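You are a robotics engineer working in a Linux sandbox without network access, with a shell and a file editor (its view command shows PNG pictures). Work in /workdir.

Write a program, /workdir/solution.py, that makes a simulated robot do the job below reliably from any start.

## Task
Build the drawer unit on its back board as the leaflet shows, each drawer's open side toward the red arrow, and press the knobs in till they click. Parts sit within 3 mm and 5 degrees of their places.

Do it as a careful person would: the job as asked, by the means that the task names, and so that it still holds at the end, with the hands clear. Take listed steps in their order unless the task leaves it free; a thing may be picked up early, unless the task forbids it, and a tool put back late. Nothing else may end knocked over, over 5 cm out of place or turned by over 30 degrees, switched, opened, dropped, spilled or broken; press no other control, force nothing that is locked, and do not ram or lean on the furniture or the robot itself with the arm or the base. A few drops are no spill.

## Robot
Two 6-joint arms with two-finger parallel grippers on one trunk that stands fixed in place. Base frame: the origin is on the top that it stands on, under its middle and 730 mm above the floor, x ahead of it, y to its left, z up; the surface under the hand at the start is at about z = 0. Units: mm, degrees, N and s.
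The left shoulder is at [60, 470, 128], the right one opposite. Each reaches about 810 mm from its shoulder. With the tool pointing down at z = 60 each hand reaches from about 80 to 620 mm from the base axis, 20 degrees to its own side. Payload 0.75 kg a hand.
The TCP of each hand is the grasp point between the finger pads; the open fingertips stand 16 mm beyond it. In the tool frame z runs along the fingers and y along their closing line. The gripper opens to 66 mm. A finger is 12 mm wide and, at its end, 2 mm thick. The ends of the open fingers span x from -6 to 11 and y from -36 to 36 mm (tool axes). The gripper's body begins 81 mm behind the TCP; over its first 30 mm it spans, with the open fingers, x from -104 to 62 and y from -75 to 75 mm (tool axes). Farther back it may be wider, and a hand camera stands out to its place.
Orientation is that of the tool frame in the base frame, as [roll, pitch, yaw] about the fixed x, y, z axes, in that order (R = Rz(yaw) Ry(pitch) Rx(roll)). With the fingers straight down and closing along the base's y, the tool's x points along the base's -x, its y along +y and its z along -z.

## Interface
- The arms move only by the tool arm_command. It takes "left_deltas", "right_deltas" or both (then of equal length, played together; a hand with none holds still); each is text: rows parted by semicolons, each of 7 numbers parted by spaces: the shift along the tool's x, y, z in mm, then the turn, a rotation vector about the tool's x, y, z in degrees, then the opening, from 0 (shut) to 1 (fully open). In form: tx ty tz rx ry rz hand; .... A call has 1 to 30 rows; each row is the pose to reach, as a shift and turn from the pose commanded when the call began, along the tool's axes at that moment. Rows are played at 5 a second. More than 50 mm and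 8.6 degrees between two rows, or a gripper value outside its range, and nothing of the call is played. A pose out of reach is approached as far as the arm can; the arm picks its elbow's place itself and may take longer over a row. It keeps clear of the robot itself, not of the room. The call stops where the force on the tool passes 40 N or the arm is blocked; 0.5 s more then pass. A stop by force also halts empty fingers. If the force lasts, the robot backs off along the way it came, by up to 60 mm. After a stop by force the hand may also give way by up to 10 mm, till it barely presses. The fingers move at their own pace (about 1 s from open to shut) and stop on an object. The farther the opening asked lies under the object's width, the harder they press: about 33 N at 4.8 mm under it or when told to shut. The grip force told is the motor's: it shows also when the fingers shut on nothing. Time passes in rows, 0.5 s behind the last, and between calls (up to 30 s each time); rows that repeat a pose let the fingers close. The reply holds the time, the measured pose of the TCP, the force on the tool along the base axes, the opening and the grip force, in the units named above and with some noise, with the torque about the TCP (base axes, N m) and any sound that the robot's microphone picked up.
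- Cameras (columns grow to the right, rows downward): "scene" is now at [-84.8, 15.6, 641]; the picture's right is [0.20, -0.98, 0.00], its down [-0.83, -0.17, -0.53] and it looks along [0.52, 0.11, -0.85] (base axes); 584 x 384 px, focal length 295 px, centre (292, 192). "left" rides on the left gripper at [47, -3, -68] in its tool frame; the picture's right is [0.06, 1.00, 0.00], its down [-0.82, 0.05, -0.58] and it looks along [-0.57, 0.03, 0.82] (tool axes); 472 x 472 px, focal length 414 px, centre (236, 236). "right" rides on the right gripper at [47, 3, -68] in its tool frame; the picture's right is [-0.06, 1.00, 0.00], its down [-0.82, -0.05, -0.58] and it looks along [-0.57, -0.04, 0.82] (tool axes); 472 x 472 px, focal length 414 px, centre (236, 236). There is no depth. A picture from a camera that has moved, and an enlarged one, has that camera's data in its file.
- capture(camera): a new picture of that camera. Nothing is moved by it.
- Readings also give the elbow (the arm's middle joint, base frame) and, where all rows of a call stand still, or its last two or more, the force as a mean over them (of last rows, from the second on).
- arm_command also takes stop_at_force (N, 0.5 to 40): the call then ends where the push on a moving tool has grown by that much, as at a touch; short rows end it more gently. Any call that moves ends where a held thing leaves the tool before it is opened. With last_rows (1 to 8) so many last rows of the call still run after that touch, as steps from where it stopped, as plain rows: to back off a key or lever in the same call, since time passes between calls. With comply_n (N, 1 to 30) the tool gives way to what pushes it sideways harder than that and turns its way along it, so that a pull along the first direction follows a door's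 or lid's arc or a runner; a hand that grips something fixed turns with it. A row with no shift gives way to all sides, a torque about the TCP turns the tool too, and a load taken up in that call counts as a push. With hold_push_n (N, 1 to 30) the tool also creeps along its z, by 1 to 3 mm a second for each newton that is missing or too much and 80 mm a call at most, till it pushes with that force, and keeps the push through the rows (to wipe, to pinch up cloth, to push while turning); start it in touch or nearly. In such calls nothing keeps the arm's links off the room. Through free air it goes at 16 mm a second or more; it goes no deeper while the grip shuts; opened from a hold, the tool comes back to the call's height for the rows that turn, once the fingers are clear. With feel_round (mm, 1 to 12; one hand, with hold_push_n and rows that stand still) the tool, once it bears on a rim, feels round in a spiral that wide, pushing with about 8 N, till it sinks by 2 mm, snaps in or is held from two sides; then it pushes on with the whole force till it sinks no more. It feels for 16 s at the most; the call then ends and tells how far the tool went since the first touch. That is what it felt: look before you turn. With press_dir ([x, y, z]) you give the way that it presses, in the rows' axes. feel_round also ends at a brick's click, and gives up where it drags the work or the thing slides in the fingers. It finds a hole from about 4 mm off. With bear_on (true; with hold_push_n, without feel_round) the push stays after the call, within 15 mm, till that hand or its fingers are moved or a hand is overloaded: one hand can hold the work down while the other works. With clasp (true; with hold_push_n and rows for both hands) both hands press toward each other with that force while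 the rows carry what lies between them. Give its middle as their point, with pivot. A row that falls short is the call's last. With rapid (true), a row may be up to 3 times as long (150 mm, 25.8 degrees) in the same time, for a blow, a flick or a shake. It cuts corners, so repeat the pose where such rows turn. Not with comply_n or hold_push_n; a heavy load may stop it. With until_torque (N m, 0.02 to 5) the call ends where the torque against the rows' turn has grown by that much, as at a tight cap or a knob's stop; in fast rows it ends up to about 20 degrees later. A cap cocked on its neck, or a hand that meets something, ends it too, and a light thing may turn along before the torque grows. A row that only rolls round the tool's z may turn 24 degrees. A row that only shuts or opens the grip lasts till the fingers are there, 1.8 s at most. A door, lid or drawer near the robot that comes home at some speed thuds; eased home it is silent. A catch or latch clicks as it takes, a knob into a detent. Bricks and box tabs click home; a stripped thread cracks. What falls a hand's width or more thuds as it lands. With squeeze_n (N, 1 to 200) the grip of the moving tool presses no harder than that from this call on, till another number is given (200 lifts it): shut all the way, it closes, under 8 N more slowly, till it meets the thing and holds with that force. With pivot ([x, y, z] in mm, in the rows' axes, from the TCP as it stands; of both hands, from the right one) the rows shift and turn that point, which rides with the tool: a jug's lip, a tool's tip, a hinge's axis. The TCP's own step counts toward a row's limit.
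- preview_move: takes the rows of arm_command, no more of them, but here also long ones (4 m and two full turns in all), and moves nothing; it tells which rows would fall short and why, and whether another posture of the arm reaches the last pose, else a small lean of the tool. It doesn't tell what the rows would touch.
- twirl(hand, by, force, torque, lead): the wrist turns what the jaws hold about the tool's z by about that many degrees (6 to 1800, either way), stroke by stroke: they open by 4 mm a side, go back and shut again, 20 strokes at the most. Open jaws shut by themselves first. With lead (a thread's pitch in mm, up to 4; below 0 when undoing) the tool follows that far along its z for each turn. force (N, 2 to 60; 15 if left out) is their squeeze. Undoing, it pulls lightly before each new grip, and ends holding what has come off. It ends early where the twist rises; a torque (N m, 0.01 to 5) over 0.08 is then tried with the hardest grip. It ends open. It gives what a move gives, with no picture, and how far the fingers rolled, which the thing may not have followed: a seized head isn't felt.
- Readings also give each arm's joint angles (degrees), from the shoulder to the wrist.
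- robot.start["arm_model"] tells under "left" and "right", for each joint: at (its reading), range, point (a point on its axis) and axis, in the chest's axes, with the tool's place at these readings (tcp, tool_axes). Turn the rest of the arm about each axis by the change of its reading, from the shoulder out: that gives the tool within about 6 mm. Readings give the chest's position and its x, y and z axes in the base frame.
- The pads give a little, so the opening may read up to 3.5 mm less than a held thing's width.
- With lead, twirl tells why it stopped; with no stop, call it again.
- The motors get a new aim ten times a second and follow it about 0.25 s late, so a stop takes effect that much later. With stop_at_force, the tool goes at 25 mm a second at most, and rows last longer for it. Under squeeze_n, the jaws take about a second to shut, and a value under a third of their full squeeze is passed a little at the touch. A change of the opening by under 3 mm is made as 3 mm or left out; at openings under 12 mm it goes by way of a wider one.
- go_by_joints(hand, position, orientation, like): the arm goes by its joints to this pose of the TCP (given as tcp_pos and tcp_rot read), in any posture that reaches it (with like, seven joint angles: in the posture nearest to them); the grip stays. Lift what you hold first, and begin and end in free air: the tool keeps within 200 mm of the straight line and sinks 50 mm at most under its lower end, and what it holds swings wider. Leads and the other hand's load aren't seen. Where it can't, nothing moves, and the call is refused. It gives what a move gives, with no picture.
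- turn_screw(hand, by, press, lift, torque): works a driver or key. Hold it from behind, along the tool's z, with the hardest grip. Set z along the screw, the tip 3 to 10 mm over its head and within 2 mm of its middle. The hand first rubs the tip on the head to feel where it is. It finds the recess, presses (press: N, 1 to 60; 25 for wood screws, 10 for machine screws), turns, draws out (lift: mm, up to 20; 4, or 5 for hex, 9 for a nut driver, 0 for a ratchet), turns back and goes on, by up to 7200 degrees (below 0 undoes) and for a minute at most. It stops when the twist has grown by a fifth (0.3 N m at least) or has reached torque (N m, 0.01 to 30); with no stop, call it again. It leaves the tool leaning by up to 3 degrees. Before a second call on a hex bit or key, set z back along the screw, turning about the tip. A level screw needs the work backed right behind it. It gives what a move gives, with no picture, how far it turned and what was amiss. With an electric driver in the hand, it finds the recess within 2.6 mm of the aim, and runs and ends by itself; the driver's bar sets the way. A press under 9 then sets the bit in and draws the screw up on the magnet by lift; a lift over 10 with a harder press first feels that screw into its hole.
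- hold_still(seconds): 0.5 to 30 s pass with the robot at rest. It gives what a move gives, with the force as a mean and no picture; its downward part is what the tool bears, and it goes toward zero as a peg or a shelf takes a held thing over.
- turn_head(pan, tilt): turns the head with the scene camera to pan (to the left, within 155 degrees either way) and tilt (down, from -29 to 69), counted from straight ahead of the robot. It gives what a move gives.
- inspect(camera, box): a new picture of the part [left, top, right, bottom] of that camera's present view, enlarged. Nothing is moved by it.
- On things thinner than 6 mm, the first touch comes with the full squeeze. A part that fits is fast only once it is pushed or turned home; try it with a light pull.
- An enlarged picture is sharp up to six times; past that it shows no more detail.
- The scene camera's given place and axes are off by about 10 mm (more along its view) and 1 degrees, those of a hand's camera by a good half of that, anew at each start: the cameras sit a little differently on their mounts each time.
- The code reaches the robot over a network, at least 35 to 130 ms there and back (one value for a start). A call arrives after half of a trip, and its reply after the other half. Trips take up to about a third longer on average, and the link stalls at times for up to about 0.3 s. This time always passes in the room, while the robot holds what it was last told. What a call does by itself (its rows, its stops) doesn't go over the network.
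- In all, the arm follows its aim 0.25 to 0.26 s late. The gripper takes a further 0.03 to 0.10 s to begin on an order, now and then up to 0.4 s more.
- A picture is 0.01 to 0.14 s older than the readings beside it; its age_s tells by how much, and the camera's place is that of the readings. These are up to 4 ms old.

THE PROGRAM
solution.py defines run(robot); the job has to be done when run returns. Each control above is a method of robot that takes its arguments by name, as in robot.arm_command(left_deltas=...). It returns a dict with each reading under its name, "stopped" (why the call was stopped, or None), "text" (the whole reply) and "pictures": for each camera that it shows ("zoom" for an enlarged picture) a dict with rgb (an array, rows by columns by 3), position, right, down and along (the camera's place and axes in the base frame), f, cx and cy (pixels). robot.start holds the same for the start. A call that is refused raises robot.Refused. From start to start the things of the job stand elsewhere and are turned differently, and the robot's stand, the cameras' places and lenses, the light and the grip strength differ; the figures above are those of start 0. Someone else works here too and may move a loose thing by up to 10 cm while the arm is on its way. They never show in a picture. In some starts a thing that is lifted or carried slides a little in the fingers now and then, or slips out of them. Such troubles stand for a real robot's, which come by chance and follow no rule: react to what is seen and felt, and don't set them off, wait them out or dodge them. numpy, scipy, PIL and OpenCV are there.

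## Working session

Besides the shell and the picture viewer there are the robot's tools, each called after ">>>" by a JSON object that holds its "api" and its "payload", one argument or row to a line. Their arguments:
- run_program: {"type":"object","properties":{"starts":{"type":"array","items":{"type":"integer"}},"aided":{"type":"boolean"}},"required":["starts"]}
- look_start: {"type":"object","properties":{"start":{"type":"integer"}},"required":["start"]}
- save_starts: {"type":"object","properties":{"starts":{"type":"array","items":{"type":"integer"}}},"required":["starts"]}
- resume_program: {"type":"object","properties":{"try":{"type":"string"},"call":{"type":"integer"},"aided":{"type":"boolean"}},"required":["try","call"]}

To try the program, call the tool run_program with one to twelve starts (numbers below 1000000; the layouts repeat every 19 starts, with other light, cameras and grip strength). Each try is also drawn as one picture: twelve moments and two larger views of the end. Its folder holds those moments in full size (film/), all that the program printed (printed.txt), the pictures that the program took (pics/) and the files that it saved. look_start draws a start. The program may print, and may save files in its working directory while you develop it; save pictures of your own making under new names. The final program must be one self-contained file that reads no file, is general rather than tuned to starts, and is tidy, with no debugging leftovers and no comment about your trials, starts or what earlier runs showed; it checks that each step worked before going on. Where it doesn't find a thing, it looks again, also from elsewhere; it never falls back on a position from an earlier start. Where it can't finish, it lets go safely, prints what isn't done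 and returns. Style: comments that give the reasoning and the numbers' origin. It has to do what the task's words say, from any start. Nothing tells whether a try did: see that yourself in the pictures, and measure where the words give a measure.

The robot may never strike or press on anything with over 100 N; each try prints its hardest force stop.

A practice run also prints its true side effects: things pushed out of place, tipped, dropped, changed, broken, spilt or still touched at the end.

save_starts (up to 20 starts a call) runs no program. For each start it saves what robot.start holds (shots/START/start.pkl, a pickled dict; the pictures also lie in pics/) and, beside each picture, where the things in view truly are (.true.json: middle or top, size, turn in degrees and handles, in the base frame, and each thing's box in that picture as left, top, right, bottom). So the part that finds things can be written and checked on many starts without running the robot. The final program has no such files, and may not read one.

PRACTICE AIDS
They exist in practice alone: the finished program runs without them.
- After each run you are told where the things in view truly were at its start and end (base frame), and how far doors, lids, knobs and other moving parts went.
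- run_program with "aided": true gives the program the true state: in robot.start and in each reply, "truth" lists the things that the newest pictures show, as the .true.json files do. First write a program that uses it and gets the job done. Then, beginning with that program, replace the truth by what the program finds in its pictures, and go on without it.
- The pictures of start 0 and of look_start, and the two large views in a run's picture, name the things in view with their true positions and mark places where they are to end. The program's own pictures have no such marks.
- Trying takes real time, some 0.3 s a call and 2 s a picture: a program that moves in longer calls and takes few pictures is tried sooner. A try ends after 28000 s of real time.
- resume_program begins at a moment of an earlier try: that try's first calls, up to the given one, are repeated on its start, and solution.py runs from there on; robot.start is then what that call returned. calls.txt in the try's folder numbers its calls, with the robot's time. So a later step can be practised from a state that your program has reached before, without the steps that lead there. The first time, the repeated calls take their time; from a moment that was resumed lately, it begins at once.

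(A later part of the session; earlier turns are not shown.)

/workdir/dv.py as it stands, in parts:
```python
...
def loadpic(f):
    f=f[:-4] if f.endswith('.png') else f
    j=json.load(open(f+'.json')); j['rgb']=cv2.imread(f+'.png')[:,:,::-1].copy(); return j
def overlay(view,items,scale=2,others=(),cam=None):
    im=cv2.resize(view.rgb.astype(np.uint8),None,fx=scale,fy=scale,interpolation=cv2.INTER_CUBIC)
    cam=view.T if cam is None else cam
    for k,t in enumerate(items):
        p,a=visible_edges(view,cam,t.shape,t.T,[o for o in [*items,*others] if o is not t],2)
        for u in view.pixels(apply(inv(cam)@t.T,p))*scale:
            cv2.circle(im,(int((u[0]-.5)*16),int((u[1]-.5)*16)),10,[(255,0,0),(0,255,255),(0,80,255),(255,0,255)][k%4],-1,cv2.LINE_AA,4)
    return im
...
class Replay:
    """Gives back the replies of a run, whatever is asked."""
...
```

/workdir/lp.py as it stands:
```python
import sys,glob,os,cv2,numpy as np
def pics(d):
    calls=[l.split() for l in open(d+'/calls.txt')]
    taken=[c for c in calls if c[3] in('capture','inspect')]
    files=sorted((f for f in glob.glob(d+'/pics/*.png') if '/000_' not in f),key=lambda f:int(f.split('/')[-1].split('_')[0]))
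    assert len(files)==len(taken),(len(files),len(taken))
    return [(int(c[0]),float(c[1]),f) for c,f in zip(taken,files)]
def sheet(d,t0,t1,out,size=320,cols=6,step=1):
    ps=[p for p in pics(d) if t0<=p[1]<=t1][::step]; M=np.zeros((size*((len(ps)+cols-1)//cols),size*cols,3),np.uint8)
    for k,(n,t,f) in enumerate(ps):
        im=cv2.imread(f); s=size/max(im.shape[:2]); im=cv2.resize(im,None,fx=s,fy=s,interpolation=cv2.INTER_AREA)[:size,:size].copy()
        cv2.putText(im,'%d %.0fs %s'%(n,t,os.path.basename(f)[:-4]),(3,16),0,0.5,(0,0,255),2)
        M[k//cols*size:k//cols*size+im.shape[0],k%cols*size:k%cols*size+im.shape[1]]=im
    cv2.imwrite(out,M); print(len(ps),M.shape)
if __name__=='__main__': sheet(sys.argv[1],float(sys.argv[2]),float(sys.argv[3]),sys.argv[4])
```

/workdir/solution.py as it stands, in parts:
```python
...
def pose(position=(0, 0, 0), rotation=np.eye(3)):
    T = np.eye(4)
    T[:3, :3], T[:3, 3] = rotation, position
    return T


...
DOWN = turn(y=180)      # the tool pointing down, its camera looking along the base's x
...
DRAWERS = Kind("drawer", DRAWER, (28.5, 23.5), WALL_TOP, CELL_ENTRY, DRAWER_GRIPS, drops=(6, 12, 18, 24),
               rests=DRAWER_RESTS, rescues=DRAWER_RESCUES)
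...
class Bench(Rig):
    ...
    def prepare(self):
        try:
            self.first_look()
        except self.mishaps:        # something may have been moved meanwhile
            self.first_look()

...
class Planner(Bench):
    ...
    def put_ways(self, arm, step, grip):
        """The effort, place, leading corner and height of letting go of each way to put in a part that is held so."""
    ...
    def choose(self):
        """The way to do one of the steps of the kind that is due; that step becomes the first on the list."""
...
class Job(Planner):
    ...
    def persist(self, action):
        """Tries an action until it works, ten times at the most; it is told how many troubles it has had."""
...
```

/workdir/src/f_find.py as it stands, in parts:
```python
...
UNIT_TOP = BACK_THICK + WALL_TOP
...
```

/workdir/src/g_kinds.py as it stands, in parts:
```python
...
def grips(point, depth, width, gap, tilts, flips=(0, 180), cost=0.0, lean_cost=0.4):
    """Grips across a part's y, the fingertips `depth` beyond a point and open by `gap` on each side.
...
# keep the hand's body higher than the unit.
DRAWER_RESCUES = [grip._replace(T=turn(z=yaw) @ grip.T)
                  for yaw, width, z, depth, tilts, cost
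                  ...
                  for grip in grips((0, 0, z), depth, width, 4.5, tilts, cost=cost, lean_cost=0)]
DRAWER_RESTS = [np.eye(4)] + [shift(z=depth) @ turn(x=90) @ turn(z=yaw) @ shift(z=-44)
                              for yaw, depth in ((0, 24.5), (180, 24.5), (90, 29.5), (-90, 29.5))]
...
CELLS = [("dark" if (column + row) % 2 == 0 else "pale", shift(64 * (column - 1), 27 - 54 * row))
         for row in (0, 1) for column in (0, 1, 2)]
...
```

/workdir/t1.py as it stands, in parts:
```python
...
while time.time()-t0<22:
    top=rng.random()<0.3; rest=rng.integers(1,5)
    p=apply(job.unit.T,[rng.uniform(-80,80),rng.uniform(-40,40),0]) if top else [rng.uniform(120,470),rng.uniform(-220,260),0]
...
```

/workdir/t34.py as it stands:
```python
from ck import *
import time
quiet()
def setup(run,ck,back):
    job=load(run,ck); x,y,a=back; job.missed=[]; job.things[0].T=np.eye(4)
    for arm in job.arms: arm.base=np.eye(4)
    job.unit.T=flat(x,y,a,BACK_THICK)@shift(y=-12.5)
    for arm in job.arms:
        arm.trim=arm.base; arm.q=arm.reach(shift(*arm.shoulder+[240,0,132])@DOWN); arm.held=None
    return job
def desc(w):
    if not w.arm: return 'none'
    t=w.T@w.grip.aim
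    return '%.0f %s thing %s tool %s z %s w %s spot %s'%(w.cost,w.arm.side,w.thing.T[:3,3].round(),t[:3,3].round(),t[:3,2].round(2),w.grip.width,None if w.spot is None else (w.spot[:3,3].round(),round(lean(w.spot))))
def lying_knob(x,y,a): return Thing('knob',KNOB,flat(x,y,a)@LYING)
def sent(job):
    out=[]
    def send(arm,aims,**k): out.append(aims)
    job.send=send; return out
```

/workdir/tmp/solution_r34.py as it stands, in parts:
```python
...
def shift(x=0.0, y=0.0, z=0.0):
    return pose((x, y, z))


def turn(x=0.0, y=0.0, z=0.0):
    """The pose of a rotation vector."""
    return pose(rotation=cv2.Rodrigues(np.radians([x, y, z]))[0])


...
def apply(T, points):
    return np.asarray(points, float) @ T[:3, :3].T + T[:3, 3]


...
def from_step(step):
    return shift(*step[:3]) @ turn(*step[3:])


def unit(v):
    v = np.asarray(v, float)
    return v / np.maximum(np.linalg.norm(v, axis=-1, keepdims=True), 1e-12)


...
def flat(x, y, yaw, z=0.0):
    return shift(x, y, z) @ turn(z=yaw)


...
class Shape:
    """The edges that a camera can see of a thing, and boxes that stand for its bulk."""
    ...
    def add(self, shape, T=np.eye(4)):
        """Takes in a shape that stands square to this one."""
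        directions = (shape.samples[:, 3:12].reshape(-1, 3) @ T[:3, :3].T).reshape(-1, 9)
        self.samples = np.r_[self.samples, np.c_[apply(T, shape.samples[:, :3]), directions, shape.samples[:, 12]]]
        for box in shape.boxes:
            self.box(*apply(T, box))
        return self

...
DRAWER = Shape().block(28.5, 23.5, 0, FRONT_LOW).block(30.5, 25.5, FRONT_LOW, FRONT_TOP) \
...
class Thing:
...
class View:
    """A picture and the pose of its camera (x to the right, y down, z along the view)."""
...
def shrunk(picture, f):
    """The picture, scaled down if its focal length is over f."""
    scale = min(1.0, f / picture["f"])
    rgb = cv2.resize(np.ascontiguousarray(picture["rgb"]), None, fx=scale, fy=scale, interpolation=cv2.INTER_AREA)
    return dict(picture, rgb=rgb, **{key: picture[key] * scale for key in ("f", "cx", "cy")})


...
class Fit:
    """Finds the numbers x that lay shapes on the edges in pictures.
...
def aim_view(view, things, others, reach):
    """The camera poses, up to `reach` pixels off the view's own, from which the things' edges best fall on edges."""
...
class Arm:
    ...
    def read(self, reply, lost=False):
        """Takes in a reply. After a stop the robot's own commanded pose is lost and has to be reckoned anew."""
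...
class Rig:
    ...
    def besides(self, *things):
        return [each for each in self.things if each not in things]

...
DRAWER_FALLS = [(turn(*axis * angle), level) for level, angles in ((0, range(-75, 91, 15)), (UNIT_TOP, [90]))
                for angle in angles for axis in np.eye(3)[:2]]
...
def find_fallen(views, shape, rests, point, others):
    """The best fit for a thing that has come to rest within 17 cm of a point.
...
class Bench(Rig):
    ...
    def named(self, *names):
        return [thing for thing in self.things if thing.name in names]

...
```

```bash
cd /workdir && export OMP_NUM_THREADS=1 OPENBLAS_NUM_THREADS=1; cat > p37.py <<'E'
from ed import sub
a=open('src/g_kinds.py').read(); i=a.index('DRAWER_RESCUES = '); j=a.index('DRAWER_RESTS = ')
open('src/g_kinds.py','w').write(a[:i]+'''ASLANT = (70, -70, 110, -110, 55, -55, 125, -125)
DRAWER_RESCUES = [grip._replace(T=turn(z=yaw) @ grip.T)
                  for yaw, width, z, depth, tilts, cost
                  in ((90, 57, 45, 0, (90, -90, 70, -70), 60), (0, 47, 45, -18, (90, -90), 60),
                      (90, 57, 18, 0, (135, -135, 150, -150), 60), (90, 57, 45, -11, (90, -90), 66),
                      (90, 57, 60, -11, (90, -90), 70), (90, 57, 25, -11, (90, -90), 74), (90, 57, 45, -11, ASLANT, 76),
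                      (90, 61, 82, -8, (90, -90), 78), (0, 51, 82, -12, (90, -90), 70), (0, 47, 45, -19, ASLANT, 76))
                  for grip in grips((0, 0, z), depth, width, 4.5, tilts, cost=cost, lean_cost=0)]
'''+a[j:])
E
python3 p37.py; sed -i 's/top=rng.random()<0.3/top=False/; s/t0<22/t0<14/' t1.py; cat > t2.py <<'E'
from t34 import *
import lp
job=setup('runs/031_start64','s7',(315,128,-92)); job.things=job.besides(*job.named('drawer'))
ps={n:f for n,t,f in lp.pics('runs/034_start121')}
v=View(shrunk(loadpic(ps[388]),1100)); T=job.unit.T
fit=max((Fit([(v,job.unit.shape,lambda x:(v.T@from_step(x),T),())],[10,10,20,1.5,1.5,1.5],(16,10,7,4,2.5,1.5),[a,b,0,0,0,0]) for a in(-10,0,10) for b in (-10,0,10)),key=lambda f:f.share)
v.T=v.T@from_step(fit.x); print('camera',fit.share); t=time.time()
m,T=find_fallen([(v,[])],DRAWER,DRAWER_FALLS,np.array([330,128,30.]),job.things); print(m,apply(T,[0,0,44]),T[:3,2].round(2),T[:3,1].round(2),time.time()-t)
E
( (timeout 25 python3 -u t1.py 0 | tail -n 1; ./build.sh; python3 lint.py solution.py) > tmp/o1.txt 2>&1 &  timeout 50 python3 -u t2.py > tmp/o2.txt 2>&1; wait); cat tmp/o1.txt tmp/o2.txt; diff tmp/solution_r34.py solution.py
```

```text
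[281.3  107.92] [(('free', False), 2), (('free', True), 104), (('near', False), 18), (('near', True), 130)]
2674 solution.py
unused def run
lines 2674 over 130: []
camera 0.7569011576135352
2.309891188392065 [303.33 -44.13 151.59] [-0.11  0.03  0.99] [0.24 0.97 0.  ] 10.227266073226929
626a627
> ELBOW_LIMIT = 150.0                 # bent farther, the elbow folds the hand onto the arm's own shoulder
725c726
<                     (abs(q[4]) - 12) / 14, (150 - q[2]) / 12)
---
>                     (abs(q[4]) - 12) / 14, (ELBOW_LIMIT - q[2]) / 12)
816,817c817,818
<     def swing(self, goal, hump):
<         """A path by the joints to the readings `goal`; it begins and ends with the shoulder's lift by `hump` degrees."""
---
>     def swing(self, start, end, hump):
>         """A path by the joints between two readings; it begins and ends with the shoulder's lift by `hump` degrees."""
821c822
<             return [self.q + way * (goal - self.q) + hump * np.sin(np.pi * lift) * np.array([0, -1, 0, 0, 1, 0])
---
>             return [start + way * (end - start) + hump * np.sin(np.pi * lift) * np.array([0, -1, 0, 0, 1, 0])
824c825
<         return along(max(2, int(np.ceil(13 * max(self.row_share(a, b) for a, b in zip([self.q] + trial, trial))))))
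---
>         return along(max(2, int(np.ceil(13 * max(self.row_share(a, b) for a, b in zip([start] + trial, trial))))))
871a873,876
> class NoWay(Trouble):
>     """An arm could not get to a pose, though it touched nothing."""
> 
> 
911a917
>         self.missed = []            # the arms and the poses that they could not get to; later plans shun these
932c938
<             cut = reply["stopped"] or ("out of reach" in reply["text"] and "a row was out of reach")
---
>             cut = reply["stopped"] or "out of reach" in reply["text"]
936c942
<             if cut:
---
>             if reply["stopped"]:
937a944,946
>             if cut:
>                 self.missed.append((arm, arm.tool_at(aims[-1])))
>                 raise NoWay("the %s arm fell short of a pose" % arm.side)
961,962c970,971
<     def travel(self, arm, goal, settle=True):
<         """Swings the arm to a pose in free air, as high over the things between as it has to."""
---
>     def route(self, arm, start, end):
>         """A swing between two joint readings, as high over the things between as it has to be; None if none is free."""
966,978c975,1009
<         arm.trim, other_hand = arm.base, self.other(arm).blinds[:1]
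<         q = arm.reach(goal)
<         if q is not None:
<             ends = room(arm.q) - 2, room(q) - 2
<             for margin, hump in ((m, h) for m in (25, 10) for h in (0, 3, 6, 10, 15, 22, 30)):
<                 path = arm.swing(q, hump)
<                 path = [arm.q] + [each for a, b in zip([arm.q] + path, path) for each in ((a + b) / 2, b)]
<                 # The margin asked for grows by 3 mm a half row from what there is at either end.
<                 if all(room(each) > min(margin, ends[0] + 3 * k - 6, ends[1] + 3 * (len(path) - k) - 9)
<                        for k, each in enumerate(path)):
<                     self.send(arm, arm.aims(path[2::2], settle))
<                     return
<         raise Trouble("the %s arm has no free way" % arm.side)
---
>         other_hand = self.other(arm).blinds[:1]
>         ends = room(start) - 2, room(end) - 2
>         for margin, hump in product((25, 10), (0, 3, 6, 10, 15, 22, 30)):
>             path = arm.swing(start, end, hump)
>             path = [start] + [each for a, b in zip([start] + path, path) for each in ((a + b) / 2, b)]
>             # The margin asked for grows by 3 mm a half row from what there is at either end.
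>             if all(room(each) > min(margin, ends[0] + 3 * k - 6, ends[1] + 3 * (len(path) - k) - 9)
>                    for k, each in enumerate(path)):
>                 return path[2::2]
>         return None
> 
>     def detour(self, arm, goal, end):
>         """A way in two swings, over a pose from which the hand comes down or in on the goal; None if none is free."""
>         for up, ahead in ((100, 0), (100, 80), (0, 80), (180, 80)):
>             between = arm.reach(shift(x=ahead, z=up) @ goal)
>             last = between is not None and self.room(arm, between, FULL_OPENING, arm.held) > 15 and self.route(arm, between, end)
>             first = last and self.route(arm, arm.q, between)
>             if first:
>                 return first + last
>         return None
> 
>     def travel(self, arm, goal, settle=True):
>         """Swings the arm to a pose in free air."""
>         arm.trim = arm.base
>         end = arm.reach(goal)
>         path = end is not None and (self.route(arm, arm.q, end) or self.detour(arm, goal, end))
>         if not path:
>             self.missed.append((arm, goal))
>             raise NoWay("the %s arm has no free way" % arm.side)
>         self.send(arm, arm.aims(path, settle))
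> 
>     def misses(self, arm, tool):
>         """How often the arm has failed to get to within 30 mm and 25 degrees of a pose."""
>         return sum(each is arm and (np.linalg.norm(to_step(inv(goal) @ tool).reshape(2, 3), axis=1) < (30, 25)).all()
>                    for each, goal in self.missed)
1240,1241c1271,1274
< DRAWER_FALLS = [(turn(*axis * angle), level) for level, angles in ((0, range(-75, 91, 15)), (UNIT_TOP, [90]))
<                 for angle in angles for axis in np.eye(3)[:2]]
---
> # A drawer: on the table, across the walls, on the others' fronts, or with an edge sunk into a cell by half its height.
> DRAWER_FALLS = [(turn(*axis * angle), level) for axis in np.eye(3)[:2]
>                 for level, angles in ((0, range(-75, 91, 15)), (UNIT_TOP, [90]), (BACK_THICK + FRONT_TOP, [90]),
>                                       (UNIT_TOP - 22, (-55, -35, 35, 55))) for angle in angles] + [(np.eye(4), UNIT_TOP + 7)]
1454,1455c1487,1490
< # One that has fallen may have to be laid elsewhere first: by its middle out of a tight spot, by its back if that is up.
< # Across its open side only the upper wall bears, so there the pads stay near that wall.
---
> # One that has fallen may have to be laid elsewhere first: by its middle or its front out of a tight spot, by its back if
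> # that is up. Across its open side only the upper wall bears, so there the pads stay near that wall. The shallow grips
> # keep the hand's body higher than the unit.
> ASLANT = (70, -70, 110, -110, 55, -55, 125, -125)
1457,1459c1492,1497
<                   for yaw, width, z, depth, tilts in ((90, 57, 45, 0, (90, -90, 70, -70)), (0, 47, 45, -18, (90, -90)),
<                                                       (90, 57, 18, 0, (135, -135, 150, -150)))
<                   for grip in grips((0, 0, z), depth, width, 4.5, tilts, cost=60, lean_cost=0)]
---
>                   for yaw, width, z, depth, tilts, cost
>                   in ((90, 57, 45, 0, (90, -90, 70, -70), 60), (0, 47, 45, -18, (90, -90), 60),
>                       (90, 57, 18, 0, (135, -135, 150, -150), 60), (90, 57, 45, -11, (90, -90), 66),
>                       (90, 57, 60, -11, (90, -90), 70), (90, 57, 25, -11, (90, -90), 74), (90, 57, 45, -11, ASLANT, 76),
>                       (90, 61, 82, -8, (90, -90), 78), (0, 51, 82, -12, (90, -90), 70), (0, 47, 45, -19, ASLANT, 76))
>                   for grip in grips((0, 0, z), depth, width, 4.5, tilts, cost=cost, lean_cost=0)]
1720c1758,1759
<         if q is None or arm.stretch(tool) > FULL_STRETCH - 10 or self.room(arm, q, FULL_OPENING) < 25:
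---
>         if q is None or q[2] > ELBOW_LIMIT or arm.stretch(tool) > FULL_STRETCH - 10 or self.misses(arm, tool) \
>                 or self.room(arm, q, FULL_OPENING) < 25:
1724,1725c1763,1766
<         self.travel(arm, tool)
<         return True
---
>         with suppress(NoWay):
>             self.travel(arm, tool)
>             return True
>         return False
1890c1931
<             worst = max(worst, awkward + 4 * max(0, 5 - room))
---
>             worst = max(worst, awkward + 4 * max(0, 5 - room) + 100 * self.misses(arm, tool))
1920a1962,1964
>             fallen = [thing for thing in self.named("drawer") if thing.fallen]
>             if fallen and clearance(apply(shift(z=kind.rim) @ target, kind.shape.cloud()), fallen) < 5:
>                 continue
2079,2080c2123
<         best, fallen = Way(np.inf), [thing for thing in things if thing.fallen]
<         things = [thing for thing in things if not (thing.fallen and kind is DRAWERS)]
---
>         best, things = Way(np.inf), [thing for thing in things if not (thing.fallen and kind is DRAWERS)]
2100c2143
<         return best if best.arm else cheapest([best] + [self.rescue(kind, thing) for thing in fallen])
---
>         return best
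2104a2148,2153
>         fallen = [thing for thing in self.named(kind.name) if thing.fallen]
>         # What has fallen onto the unit is in the way of the others, so it is taken off first.
>         on_top = [thing for thing in fallen if thing.corners[:, 2].mean() > WALL_TOP]
>         way = cheapest([best] + [self.rescue(kind, thing) for thing in on_top])
>         if way.arm:
>             return way
2111c2160
<         return best
---
>         return best if best.arm else cheapest([best] + [self.rescue(kind, thing) for thing in fallen if thing not in on_top])
2544,2545c2593,2595
<             if arm.held and not self.holds(arm) and not self.left_at:
<                 if arm.opening > 3.5:       # the pads have only slid to where it is thinner
---
>             if arm.held and not self.holds(arm):
>                 # The pads may only have slid on it. A knob that may have clicked is let go rather than pulled at.
>                 if arm.opening > 3.5 and not (self.left_at and arm.held.shape is KNOB):
2547c2597
<                 else:
---
>                 elif not self.left_at:
```

```bash
cd /workdir && export OMP_NUM_THREADS=1 OPENBLAS_NUM_THREADS=1; cat > t2.py <<'E'
from t34 import *
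import lp,sys
job=setup('runs/031_start64','s6',(315,128,-92)); job.things=job.besides(*job.named('drawer'))
job.unit.shape=Shape().add(job.unit.shape).add(DRAWER,CELLS[0][1])
job.things+=[Thing('drawer',DRAWER,flat(x,y,a),c) for x,y,a,c in((335,-156,59,'pale'),(176,-92,-109,'dark'),(375,-53,-105,'pale'),(469,-147,-92,'dark'))]
ps={n:f for n,t,f in lp.pics('runs/034_start121')}
v=View(shrunk(loadpic(ps[388]),1100)); U=[job.unit]+job.walls
def cam(v,starts,spread,reaches):
    fits=[(Fit([(v,t.shape,lambda x,t=t,S=S:(S@from_step(x),t.T),[o for o in U if o is not t]) for t in U],spread,reaches),S) for S in starts]
    f,S=max(fits,key=lambda f:f[0].share); v.T=S@from_step(f.x); print('camera',f.share)
cam(v,[v.T@shift(a,b) for a in(-10,0,10) for b in (-10,0,10)],[10,10,20,1.5,1.5,1.5],(16,10,7,4,2.5,1.5))
h=View(loadpic(ps[390])); cam(h,aim_view(h,U,[],130),[15,15,15,4,4,4],(20,16,13,10,7,4,2.5,1.5))
old=[(turn(*axis*angle),level) for level,angles in((0,range(-75,91,15)),(UNIT_TOP,[90])) for angle in angles for axis in np.eye(3)[:2]]
t=time.time()
m,T=find_fallen([(v,[]),(h,[])],DRAWER,old if sys.argv[1]=='old' else DRAWER_FALLS,np.array([330,128,30.]),job.things); print(sys.argv[1],m,apply(T,[0,0,44]),T[:3,2].round(2),T[:3,1].round(2),time.time()-t)
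d=Thing('d',DRAWER,T); sheet([overlay(v,U+[d],560/max(v.size)),overlay(h,U+[d],1.18)],2,'/workdir/tmp/%s.png'%sys.argv[1])
E
(timeout 60 python3 -u t2.py old > tmp/o1.txt 2>&1 &  timeout 60 python3 -u t2.py new > tmp/o2.txt 2>&1; wait); cat tmp/o1.txt tmp/o2.txt
```

```text
camera 0.8472755180353031
camera 0.459918080748976
old 100.54116821031624 [313.51 129.14 114.01] [-0.97  0.08  0.21] [ 0.21 -0.    0.98] 19.352749824523926
camera 0.8472755180353031
camera 0.459918080748976
new 100.59859307116969 [313.51 129.14 114.01] [-0.97  0.08  0.21] [ 0.21 -0.    0.98] 22.409053325653076
```

View /workdir/tmp/new.png

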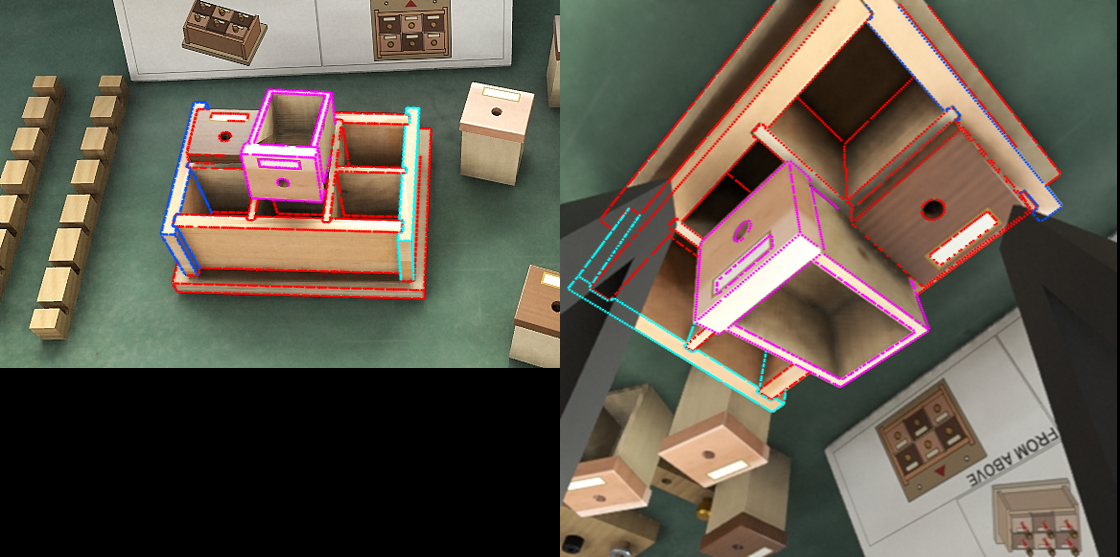

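```bash
cd /workdir && export OMP_NUM_THREADS=1 OPENBLAS_NUM_THREADS=1; cat > t2.py <<'E'
from t34 import *
job=setup('runs/031_start64','s6',(315,128,-92)); job.things=job.besides(*job.named('drawer'))
job.unit.shape=Shape().add(job.unit.shape).add(DRAWER,CELLS[0][1]); job.todo.pop(0)
job.things+=[Thing('drawer',DRAWER,flat(x,y,a),c) for x,y,a,c in((335,-156,59,'pale'),(176,-92,-109,'dark'),(375,-53,-105,'pale'),(469,-147,-92,'dark'))]
z=unit([-.97,.08,.21]); x=unit(np.cross([.21,0,.98],z)); R=np.c_[x,np.cross(z,x),z]
d=Thing('drawer',DRAWER,pose([313.5,129.1,114],R)@shift(z=-44),'pale',True); job.things.append(d)
job.missed=[(job.right,shift(200,-300,200)@DOWN)]
t=time.time(); w=job.choose(); print(desc(w),round(time.time()-t,1))
print([(s.colour,round(min(job.put_ways(a,s,DRAWERS.grips[g])[0][0] for a in job.arms for g in (0,1)),0)) for s in job.todo[:5]])
E
cat > t3.py <<'E'
import dv,solution,time
r=dv.Replay('runs/033_start95'); job=solution.Job(r); t=time.time(); job.prepare(); print('prepared',r.k,time.time()-t)
job.persist(job.next_step); print(len(job.done),r.k,time.time()-t)
E
(timeout 45 python3 -u t2.py > tmp/o1.txt 2>&1 &  timeout 45 python3 -u t3.py > tmp/o2.txt 2>&1; wait); cat tmp/o1.txt tmp/o2.txt; ls runs/033_start95 | grep -E "ready|_s0"; cp solution.py tmp/solution_r35.py; cp -r src tmp/src_r35; md5sum solution.py
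```

```text
150 left thing [356. 126. 105.] tool [271. 133. 133.] z [ 0.46 -0.05 -0.88] w 61 spot (array([145.,   0.,   0.]), 0) 0.2
[('pale', inf), ('dark', np.float64(7.0)), ('pale', inf), ('dark', inf), ('pale', np.float64(4.0))]
prepared 32 14.56753158569336
1 63 19.546529054641724
ck_032_ready.pkl
ck_063_s0.pkl
e7b5a7a133e62036896129e61e7a47d4  solution.py
```

>>> {"api": "run_program", "payload": {
  "starts": [134,136,137,138,139,140,141,144,146,150]
}}

```text
start 134: the program ran to its end; ended at 1659 s after 777 calls; force stops 0; side effects: none; picture: runs/035_start134/film.png
truly, at the start (base frame, mm): grooved back board middle [235.0, 129.0, 9.0], turned -173.0 degrees; short divider middle [207.0, 385.0, 46.0], turned -90.0 degrees; short divider middle [248.0, 385.0, 46.0], turned -90.0 degrees; long divider middle [289.0, 385.0, 46.0], turned -90.0 degrees; cross board middle [330.0, 385.0, 50.0], turned -90.0 degrees; cross board middle [371.0, 385.0, 50.0], turned -90.0 degrees; side board middle [412.0, 385.0, 50.0], turned -90.0 degrees; side board middle [453.0, 385.0, 50.0], turned -90.0 degrees; pale drawer middle [212.0, -47.0, 44.0], turned -94.0 degrees; dark drawer middle [135.0, -109.0, 44.0], turned -101.0 degrees; pale drawer middle [262.0, -151.0, 44.0], turned -121.0 degrees; dark drawer middle [300.0, -35.0, 44.0], turned -55.0 degrees; pale drawer middle [435.0, 23.0, 44.0], turned -76.0 degrees; dark drawer middle [463.0, -159.0, 44.0], turned -96.0 degrees; brass knob middle [169.0, -244.0, 9.0], turned -54.0 degrees; brass knob middle [165.0, -281.0, 9.0], turned 92.0 degrees
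truly, at the end (base frame, mm): grooved back board middle [253.0, 143.0, 9.0], turned -172.0 degrees; short divider middle [283.0, 160.0, 56.0], turned -83.0 degrees; short divider middle [220.0, 152.0, 56.0], turned -83.0 degrees; long divider middle [252.0, 156.0, 56.0], turned -172.0 degrees; cross board middle [259.0, 99.0, 52.0], turned 8.0 degrees; cross board middle [244.0, 213.0, 52.0], turned -172.0 degrees; side board middle [153.0, 143.0, 52.0], turned -82.0 degrees; side board middle [350.0, 169.0, 52.0], turned 98.0 degrees; pale drawer middle [254.0, 129.0, 62.0], turned -173.0 degrees; dark drawer middle [191.0, 120.0, 62.0], turned -172.0 degrees; pale drawer middle [185.0, 174.0, 62.0], turned -173.0 degrees; dark drawer middle [318.0, 138.0, 62.0], turned -173.0 degrees; pale drawer middle [312.0, 191.0, 62.0], turned -172.0 degrees; dark drawer middle [248.0, 183.0, 62.0], turned -173.0 degrees; brass knob middle [248.0, 188.0, 112.0], turned 69.0 degrees; brass knob middle [311.0, 196.0, 112.0], turned 48.0 degrees
Trouble, with 13 of 19 parts in: the right arm stopped: stopped in row 3 (right hand): the held thing left the tool; the commanded pose is now the measured one.
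The drawer unit is built.

start 136: the program ran to its end; ended at 1440 s after 740 calls; force stops 0; side effects: none; picture: runs/035_start136/film.png
truly, at the start (base frame, mm): grooved back board middle [317.0, 131.0, 9.0], turned -76.0 degrees; short divider middle [207.0, 385.0, 46.0], turned -90.0 degrees; short divider middle [248.0, 385.0, 46.0], turned -90.0 degrees; long divider middle [289.0, 385.0, 46.0], turned -90.0 degrees; cross board middle [330.0, 385.0, 50.0], turned -90.0 degrees; cross board middle [371.0, 385.0, 50.0], turned -90.0 degrees; side board middle [412.0, 385.0, 50.0], turned -90.0 degrees; side board middle [453.0, 385.0, 50.0], turned -90.0 degrees; pale drawer middle [111.0, 35.0, 44.0], turned -71.0 degrees; dark drawer middle [98.0, -83.0, 44.0], turned 20.0 degrees; pale drawer middle [232.0, -109.0, 44.0], turned -104.0 degrees; dark drawer middle [332.0, -86.0, 44.0], turned -108.0 degrees; pale drawer middle [420.0, -55.0, 44.0], turned -96.0 degrees; dark drawer middle [420.0, -152.0, 44.0], turned -98.0 degrees; brass knob middle [210.0, -215.0, 23.0], turned 90.0 degrees; brass knob middle [161.0, -257.0, 9.0], turned -119.0 degrees
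truly, at the end (base frame, mm): grooved back board middle [315.0, 136.0, 9.0], turned -75.0 degrees; short divider middle [295.0, 164.0, 56.0], turned 15.0 degrees; short divider middle [311.0, 102.0, 56.0], turned 15.0 degrees; cross board middle [358.0, 148.0, 52.0], turned 105.0 degrees; cross board middle [248.0, 119.0, 52.0], turned -75.0 degrees; side board middle [277.0, 229.0, 52.0], turned -165.0 degrees; side board middle [329.0, 37.0, 52.0], turned 15.0 degrees; pale drawer middle [294.0, 64.0, 62.0], turned -75.0 degrees; dark drawer middle [277.0, 126.0, 62.0], turned -75.0 degrees; pale drawer middle [329.0, 140.0, 62.0], turned -75.0 degrees; dark drawer middle [312.0, 203.0, 62.0], turned -75.0 degrees; pale drawer middle [260.0, 189.0, 62.0], turned -75.0 degrees; dark drawer middle [346.0, 78.0, 62.0], turned -75.0 degrees; brass knob middle [307.0, 201.0, 112.0], turned 20.0 degrees; brass knob middle [341.0, 77.0, 112.0], turned -75.0 degrees; brass knob middle [272.0, 125.0, 112.0], turned -77.0 degrees
The drawer unit is built.

start 137: the program ran to its end; ended at 1754 s after 825 calls; force stops 0; side effects: none; picture: runs/035_start137/film.png
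truly, at the start (base frame, mm): grooved back board middle [295.0, 89.0, 9.0], turned -173.0 degrees; short divider middle [207.0, 335.0, 46.0], turned -90.0 degrees; short divider middle [248.0, 335.0, 46.0], turned -90.0 degrees; long divider middle [289.0, 335.0, 46.0], turned -90.0 degrees; cross board middle [330.0, 335.0, 50.0], turned -90.0 degrees; cross board middle [371.0, 335.0, 50.0], turned -90.0 degrees; side board middle [412.0, 335.0, 50.0], turned -90.0 degrees; side board middle [453.0, 335.0, 50.0], turned -90.0 degrees; pale drawer middle [121.0, -80.0, 44.0], turned -117.0 degrees; dark drawer middle [175.0, -204.0, 44.0], turned -93.0 degrees; pale drawer middle [322.0, -219.0, 44.0], turned -85.0 degrees; dark drawer middle [298.0, -89.0, 44.0], turned -64.0 degrees; pale drawer middle [406.0, -75.0, 44.0], turned -94.0 degrees; dark drawer middle [407.0, -178.0, 44.0], turned -97.0 degrees; brass knob middle [210.0, -265.0, 23.0], turned 90.0 degrees; brass knob middle [152.0, -302.0, 9.0], turned 153.0 degrees
truly, at the end (base frame, mm): grooved back board middle [292.0, 92.0, 9.0], turned -173.0 degrees; short divider middle [321.0, 109.0, 56.0], turned -83.0 degrees; short divider middle [258.0, 101.0, 56.0], turned -82.0 degrees; long divider middle [289.0, 105.0, 56.0], turned -172.0 degrees; cross board middle [297.0, 48.0, 52.0], turned 8.0 degrees; cross board middle [282.0, 161.0, 52.0], turned -172.0 degrees; side board middle [192.0, 92.0, 52.0], turned -82.0 degrees; side board middle [388.0, 118.0, 52.0], turned 97.0 degrees; pale drawer middle [223.0, 123.0, 62.0], turned -172.0 degrees; dark drawer middle [356.0, 86.0, 62.0], turned -173.0 degrees; pale drawer middle [349.0, 141.0, 62.0], turned -172.0 degrees; dark drawer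 middle [229.0, 69.0, 62.0], turned -173.0 degrees; pale drawer middle [293.0, 77.0, 62.0], turned -172.0 degrees; dark drawer middle [286.0, 132.0, 62.0], turned -172.0 degrees; brass knob middle [292.0, 82.0, 112.0], turned -79.0 degrees; brass knob middle [285.0, 137.0, 112.0], turned -119.0 degrees
Trouble, with 16 of 19 parts in: the knob can't be brought to its place.
Trouble, with 16 of 19 parts in: the knob can't be brought to its place.
The drawer unit is built.

start 138: the program ran to its end; ended at 1626 s after 895 calls; force stops 0; side effects: none; picture: runs/035_start138/film.png
truly, at the start (base frame, mm): grooved back board middle [207.0, 114.0, 9.0], turned -1.0 degrees; short divider middle [207.0, 385.0, 46.0], turned -90.0 degrees; short divider middle [248.0, 385.0, 46.0], turned -90.0 degrees; long divider middle [289.0, 385.0, 46.0], turned -90.0 degrees; cross board middle [330.0, 385.0, 50.0], turned -90.0 degrees; cross board middle [371.0, 385.0, 50.0], turned -90.0 degrees; side board middle [412.0, 385.0, 50.0], turned -90.0 degrees; side board middle [453.0, 385.0, 50.0], turned -90.0 degrees; pale drawer middle [229.0, -49.0, 44.0], turned -85.0 degrees; dark drawer middle [125.0, -79.0, 44.0], turned -62.0 degrees; pale drawer middle [291.0, -165.0, 44.0], turned -106.0 degrees; dark drawer middle [380.0, 28.0, 44.0], turned -75.0 degrees; pale drawer middle [480.0, -43.0, 44.0], turned -119.0 degrees; dark drawer middle [361.0, -62.0, 44.0], turned 4.0 degrees; brass knob middle [210.0, -215.0, 23.0], turned 90.0 degrees; brass knob middle [272.0, -298.0, 9.0], turned 46.0 degrees
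truly, at the end (base frame, mm): grooved back board middle [238.0, 152.0, 9.0], turned -23.0 degrees; short divider middle [203.0, 153.0, 56.0], turned 67.0 degrees; long divider middle [232.0, 141.0, 56.0], turned -23.0 degrees; cross board middle [254.0, 193.0, 52.0], turned 157.0 degrees; cross board middle [210.0, 88.0, 52.0], turned -23.0 degrees; side board middle [324.0, 102.0, 52.0], turned 67.0 degrees; side board middle [141.0, 179.0, 52.0], turned -113.0 degrees; pale drawer middle [242.0, 165.0, 62.0], turned -23.0 degrees; dark drawer middle [222.0, 115.0, 62.0], turned -23.0 degrees; pale drawer middle [162.0, 141.0, 62.0], turned -23.0 degrees; dark drawer middle [184.0, 190.0, 62.0], turned -23.0 degrees; pale drawer middle [280.0, 91.0, 62.0], turned -23.0 degrees; dark drawer middle [303.0, 140.0, 62.0], turned -23.0 degrees; brass knob middle [301.0, 135.0, 112.0], turned 37.0 degrees; brass knob middle [278.0, 86.0, 112.0], turned -72.0 degrees; brass knob middle [220.0, 111.0, 112.0], turned -108.0 degrees
The drawer unit is built.

start 139: the program ran to its end; ended at 1829 s after 791 calls; force stops 0; side effects: none; picture: runs/035_start139/film.png
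truly, at the start (base frame, mm): grooved back board middle [281.0, 117.0, 9.0], turned -4.0 degrees; short divider middle [207.0, 335.0, 46.0], turned -90.0 degrees; short divider middle [248.0, 335.0, 46.0], turned -90.0 degrees; long divider middle [289.0, 335.0, 46.0], turned -90.0 degrees; cross board middle [330.0, 335.0, 50.0], turned -90.0 degrees; cross board middle [371.0, 335.0, 50.0], turned -90.0 degrees; side board middle [412.0, 335.0, 50.0], turned -90.0 degrees; side board middle [453.0, 335.0, 50.0], turned -90.0 degrees; pale drawer middle [203.0, -82.0, 44.0], turned -76.0 degrees; dark drawer middle [112.0, -100.0, 44.0], turned -99.0 degrees; pale drawer middle [322.0, -188.0, 44.0], turned -76.0 degrees; dark drawer middle [307.0, -38.0, 44.0], turned -99.0 degrees; pale drawer middle [417.0, -43.0, 44.0], turned 51.0 degrees; dark drawer middle [529.0, -135.0, 44.0], turned -107.0 degrees; brass knob middle [173.0, -293.0, 9.0], turned 68.0 degrees; brass knob middle [178.0, -336.0, 9.0], turned 175.0 degrees
truly, at the end (base frame, mm): grooved back board middle [283.0, 120.0, 9.0], turned -3.0 degrees; short divider middle [249.0, 110.0, 56.0], turned 87.0 degrees; short divider middle [313.0, 107.0, 56.0], turned 87.0 degrees; long divider middle [282.0, 108.0, 56.0], turned -3.0 degrees; cross board middle [284.0, 165.0, 52.0], turned 177.0 degrees; cross board middle [278.0, 51.0, 52.0], turned -3.0 degrees; side board middle [183.0, 113.0, 52.0], turned -93.0 degrees; side board middle [381.0, 103.0, 52.0], turned 87.0 degrees; pale drawer middle [343.0, 77.0, 62.0], turned -3.0 degrees; dark drawer middle [280.0, 81.0, 62.0], turned -3.0 degrees; pale drawer middle [282.0, 135.0, 62.0], turned -3.0 degrees; dark drawer middle [219.0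, 138.0, 62.0], turned -3.0 degrees; pale drawer middle [216.0, 84.0, 62.0], turned -3.0 degrees; dark drawer middle [347.0, 132.0, 62.0], turned -3.0 degrees; brass knob middle [216.0, 79.0, 112.0], turned -95.0 degrees; brass knob middle [282.0, 130.0, 112.0], turned -93.0 degrees
Trouble, with 16 of 19 parts in: a knob isn't where it was.
The drawer unit is built.

start 140: the program ran to its end; ended at 1656 s after 813 calls; force stops 0; side effects: none; picture: runs/035_start140/film.png
truly, at the start (base frame, mm): grooved back board middle [318.0, 129.0, 9.0], turned -93.0 degrees; short divider middle [207.0, 385.0, 46.0], turned -90.0 degrees; short divider middle [248.0, 385.0, 46.0], turned -90.0 degrees; long divider middle [289.0, 385.0, 46.0], turned -90.0 degrees; cross board middle [330.0, 385.0, 50.0], turned -90.0 degrees; cross board middle [371.0, 385.0, 50.0], turned -90.0 degrees; side board middle [412.0, 385.0, 50.0], turned -90.0 degrees; side board middle [453.0, 385.0, 50.0], turned -90.0 degrees; pale drawer middle [168.0, 64.0, 44.0], turned -94.0 degrees; dark drawer middle [176.0, -92.0, 44.0], turned -109.0 degrees; pale drawer middle [335.0, -156.0, 44.0], turned 59.0 degrees; dark drawer middle [269.0, -58.0, 44.0], turned -113.0 degrees; pale drawer middle [375.0, -53.0, 44.0], turned -105.0 degrees; dark drawer middle [469.0, -147.0, 44.0], turned -92.0 degrees; brass knob middle [210.0, -215.0, 23.0], turned 90.0 degrees; brass knob middle [215.0, -290.0, 9.0], turned -114.0 degrees
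truly, at the end (base frame, mm): grooved back board middle [315.0, 133.0, 9.0], turned -91.0 degrees; short divider middle [303.0, 166.0, 56.0], turned -2.0 degrees; short divider middle [301.0, 102.0, 56.0], turned -1.0 degrees; long divider middle [302.0, 134.0, 56.0], turned -91.0 degrees; cross board middle [359.0, 132.0, 52.0], turned 89.0 degrees; cross board middle [245.0, 135.0, 52.0], turned -91.0 degrees; side board middle [304.0, 233.0, 52.0], turned 178.0 degrees; side board middle [299.0, 34.0, 52.0], turned -1.0 degrees; pale drawer middle [329.0, 133.0, 62.0], turned -91.0 degrees; dark drawer middle [330.0, 197.0, 62.0], turned -91.0 degrees; pale drawer middle [274.0, 69.0, 62.0], turned -91.0 degrees; dark drawer middle [275.0, 134.0, 62.0], turned -91.0 degrees; pale drawer middle [276.0, 199.0, 62.0], turned -91.0 degrees; dark drawer middle [328.0, 69.0, 62.0], turned -91.0 degrees; brass knob middle [325.0, 197.0, 112.0], turned 68.0 degrees; brass knob middle [323.0, 69.0, 112.0], turned -79.0 degrees
Trouble, with 7 of 19 parts in: a drawer isn't where it was.
The drawer unit is built.

start 141: the program ran to its end; ended at 1568 s after 771 calls; force stops 0; side effects: none; picture: runs/035_start141/film.png
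truly, at the start (base frame, mm): grooved back board middle [252.0, 132.0, 9.0], turned 6.0 degrees; short divider middle [207.0, 385.0, 46.0], turned -90.0 degrees; short divider middle [248.0, 385.0, 46.0], turned -90.0 degrees; long divider middle [289.0, 385.0, 46.0], turned -90.0 degrees; cross board middle [330.0, 385.0, 50.0], turned -90.0 degrees; cross board middle [371.0, 385.0, 50.0], turned -90.0 degrees; side board middle [412.0, 385.0, 50.0], turned -90.0 degrees; side board middle [453.0, 385.0, 50.0], turned -90.0 degrees; pale drawer middle [166.0, -57.0, 44.0], turned -85.0 degrees; dark drawer middle [209.0, -146.0, 44.0], turned -117.0 degrees; pale drawer middle [317.0, -153.0, 44.0], turned -119.0 degrees; dark drawer middle [240.0, -24.0, 44.0], turned -91.0 degrees; pale drawer middle [362.0, -51.0, 44.0], turned -112.0 degrees; dark drawer middle [413.0, -154.0, 44.0], turned -89.0 degrees; brass knob middle [136.0, -272.0, 9.0], turned 132.0 degrees; brass knob middle [175.0, -271.0, 9.0], turned -155.0 degrees
truly, at the end (base frame, mm): grooved back board middle [264.0, 132.0, 9.0], turned 7.0 degrees; short divider middle [234.0, 116.0, 56.0], turned -83.0 degrees; short divider middle [296.0, 123.0, 56.0], turned -83.0 degrees; long divider middle [265.0, 120.0, 56.0], turned 7.0 degrees; cross board middle [258.0, 176.0, 52.0], turned -173.0 degrees; cross board middle [272.0, 63.0, 52.0], turned 7.0 degrees; side board middle [364.0, 131.0, 52.0], turned 97.0 degrees; side board middle [167.0, 108.0, 52.0], turned -83.0 degrees; pale drawer middle [331.0, 101.0, 62.0], turned 7.0 degrees; dark drawer middle [325.0, 154.0, 62.0], turned 7.0 degrees; pale drawer middle [206.0, 85.0, 62.0], turned 7.0 degrees; dark drawer middle [198.0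, 139.0, 62.0], turned 7.0 degrees; pale drawer middle [262.0, 146.0, 62.0], turned 7.0 degrees; dark drawer middle [268.0, 93.0, 62.0], turned 7.0 degrees; brass knob middle [269.0, 88.0, 112.0], turned -62.0 degrees; brass knob middle [206.0, 80.0, 112.0], turned -69.0 degrees
The drawer unit is built.

start 144: the program ran to its end; ended at 1527 s after 802 calls; force stops 0; side effects: none; picture: runs/035_start144/film.png
truly, at the start (base frame, mm): grooved back board middle [275.0, 127.0, 9.0], turned -92.0 degrees; short divider middle [207.0, 385.0, 46.0], turned -90.0 degrees; short divider middle [248.0, 385.0, 46.0], turned -90.0 degrees; long divider middle [289.0, 385.0, 46.0], turned -90.0 degrees; cross board middle [330.0, 385.0, 50.0], turned -90.0 degrees; cross board middle [371.0, 385.0, 50.0], turned -90.0 degrees; side board middle [412.0, 385.0, 50.0], turned -90.0 degrees; side board middle [453.0, 385.0, 50.0], turned -90.0 degrees; pale drawer middle [218.0, -58.0, 44.0], turned -92.0 degrees; dark drawer middle [119.0, -101.0, 44.0], turned -109.0 degrees; pale drawer middle [309.0, -141.0, 44.0], turned -69.0 degrees; dark drawer middle [305.0, -41.0, 44.0], turned -100.0 degrees; pale drawer middle [393.0, -51.0, 44.0], turned -75.0 degrees; dark drawer middle [409.0, -166.0, 44.0], turned -88.0 degrees; brass knob middle [210.0, -215.0, 23.0], turned 90.0 degrees; brass knob middle [180.0, -292.0, 9.0], turned -57.0 degrees
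truly, at the end (base frame, mm): grooved back board middle [268.0, 137.0, 9.0], turned -91.0 degrees; short divider middle [256.0, 170.0, 56.0], turned -1.0 degrees; short divider middle [255.0, 106.0, 56.0], turned 179.0 degrees; long divider middle [256.0, 138.0, 56.0], turned -91.0 degrees; cross board middle [313.0, 137.0, 52.0], turned 89.0 degrees; cross board middle [198.0, 139.0, 52.0], turned -91.0 degrees; side board middle [257.0, 237.0, 52.0], turned 179.0 degrees; side board middle [254.0, 38.0, 52.0], turned -1.0 degrees; pale drawer middle [283.0, 138.0, 62.0], turned -91.0 degrees; dark drawer middle [228.0, 138.0, 62.0], turned -91.0 degrees; pale drawer middle [228.0, 74.0, 62.0], turned -91.0 degrees; dark drawer middle [283.0, 202.0, 62.0], turned -91.0 degrees; pale drawer middle [229.0, 203.0, 62.0], turned -91.0 degrees; dark drawer middle [282.0, 72.0, 62.0], turned -91.0 degrees; brass knob middle [278.0, 202.0, 112.0], turned 67.0 degrees; brass knob middle [223.0, 138.0, 112.0], turned -102.0 degrees
The drawer unit is built.

start 146: the program ran to its end; ended at 1664 s after 754 calls; force stops 0; side effects: none; picture: runs/035_start146/film.png
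truly, at the start (base frame, mm): grooved back board middle [257.0, 163.0, 9.0], turned 7.0 degrees; short divider middle [207.0, 385.0, 46.0], turned -90.0 degrees; short divider middle [248.0, 385.0, 46.0], turned -90.0 degrees; long divider middle [289.0, 385.0, 46.0], turned -90.0 degrees; cross board middle [330.0, 385.0, 50.0], turned -90.0 degrees; cross board middle [371.0, 385.0, 50.0], turned -90.0 degrees; side board middle [412.0, 385.0, 50.0], turned -90.0 degrees; side board middle [453.0, 385.0, 50.0], turned -90.0 degrees; pale drawer middle [235.0, -38.0, 44.0], turned -74.0 degrees; dark drawer middle [175.0, -175.0, 44.0], turned 62.0 degrees; pale drawer middle [328.0, -135.0, 44.0], turned -82.0 degrees; dark drawer middle [326.0, -30.0, 44.0], turned -98.0 degrees; pale drawer middle [426.0, -39.0, 44.0], turned -97.0 degrees; dark drawer middle [449.0, -133.0, 44.0], turned -88.0 degrees; brass knob middle [155.0, -254.0, 9.0], turned 63.0 degrees; brass knob middle [201.0, -301.0, 9.0], turned 37.0 degrees
truly, at the end (base frame, mm): grooved back board middle [257.0, 159.0, 9.0], turned 8.0 degrees; short divider middle [226.0, 142.0, 56.0], turned -82.0 degrees; short divider middle [290.0, 151.0, 56.0], turned -82.0 degrees; long divider middle [258.0, 147.0, 56.0], turned 8.0 degrees; cross board middle [251.0, 203.0, 52.0], turned -172.0 degrees; cross board middle [266.0, 90.0, 52.0], turned 8.0 degrees; side board middle [357.0, 160.0, 52.0], turned 98.0 degrees; side board middle [160.0, 133.0, 52.0], turned -82.0 degrees; pale drawer middle [254.0, 174.0, 62.0], turned 8.0 degrees; dark drawer middle [317.0, 183.0, 62.0], turned 8.0 degrees; pale drawer middle [198.0, 111.0, 62.0], turned 8.0 degrees; dark drawer middle [191.0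, 164.0, 62.0], turned 8.0 degrees; pale drawer middle [325.0, 128.0, 62.0], turned 7.0 degrees; dark drawer middle [261.0, 119.0, 62.0], turned 8.0 degrees; brass knob middle [318.0, 178.0, 112.0], turned 62.0 degrees; brass knob middle [325.0, 123.0, 112.0], turned -59.0 degrees
Trouble, with 11 of 19 parts in: a side board doesn't stay upright.
Trouble, with 12 of 19 parts in: a side board doesn't stay upright.
Trouble, with 13 of 19 parts in: a side board doesn't stay upright.
Trouble, with 14 of 19 parts in: a side board doesn't stay upright.
Trouble, with 15 of 19 parts in: a side board doesn't stay upright.
The drawer unit is built.

start 150: the program ran to its end; ended at 1802 s after 904 calls; force stops 0; side effects: none; picture: runs/035_start150/film.png
truly, at the start (base frame, mm): grooved back board middle [345.0, 156.0, 9.0], turned -90.0 degrees; short divider middle [207.0, 385.0, 46.0], turned -90.0 degrees; short divider middle [248.0, 385.0, 46.0], turned -90.0 degrees; long divider middle [289.0, 385.0, 46.0], turned -90.0 degrees; cross board middle [330.0, 385.0, 50.0], turned -90.0 degrees; cross board middle [371.0, 385.0, 50.0], turned -90.0 degrees; side board middle [412.0, 385.0, 50.0], turned -90.0 degrees; side board middle [453.0, 385.0, 50.0], turned -90.0 degrees; pale drawer middle [142.0, -3.0, 44.0], turned -58.0 degrees; dark drawer middle [153.0, -123.0, 44.0], turned -68.0 degrees; pale drawer middle [284.0, -143.0, 44.0], turned -104.0 degrees; dark drawer middle [303.0, -49.0, 44.0], turned -69.0 degrees; pale drawer middle [412.0, -60.0, 44.0], turned -103.0 degrees; dark drawer middle [473.0, -143.0, 44.0], turned -91.0 degrees; brass knob middle [210.0, -215.0, 23.0], turned 90.0 degrees; brass knob middle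 [148.0, -289.0, 9.0], turned -173.0 degrees
truly, at the end (base frame, mm): grooved back board middle [341.0, 161.0, 9.0], turned -90.0 degrees; short divider middle [329.0, 193.0, 56.0], turned 0.0 degrees; short divider middle [329.0, 129.0, 56.0], turned 180.0 degrees; long divider middle [329.0, 161.0, 56.0], turned -90.0 degrees; cross board middle [386.0, 161.0, 52.0], turned 90.0 degrees; cross board middle [272.0, 161.0, 52.0], turned -90.0 degrees; side board middle [329.0, 260.0, 52.0], turned -180.0 degrees; side board middle [329.0, 61.0, 52.0], turned 0.0 degrees; pale drawer middle [302.0, 96.0, 62.0], turned -89.0 degrees; dark drawer middle [301.0, 161.0, 62.0], turned -90.0 degrees; pale drawer middle [302.0, 226.0, 62.0], turned -90.0 degrees; dark drawer middle [356.0, 225.0, 62.0], turned -90.0 degrees; pale drawer middle [355.0, 161.0, 62.0], turned -90.0 degrees; dark drawer middle [356.0, 96.0, 62.0], turned -90.0 degrees; brass knob middle [351.0, 225.0, 112.0], turned 57.0 degrees; brass knob middle [351.0, 96.0, 112.0], turned -74.0 degrees
Trouble, with 16 of 19 parts in: the right arm stopped: stopped in row 5 (right hand): the held thing left the tool; the commanded pose is now the measured one.
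The drawer unit is built.
```

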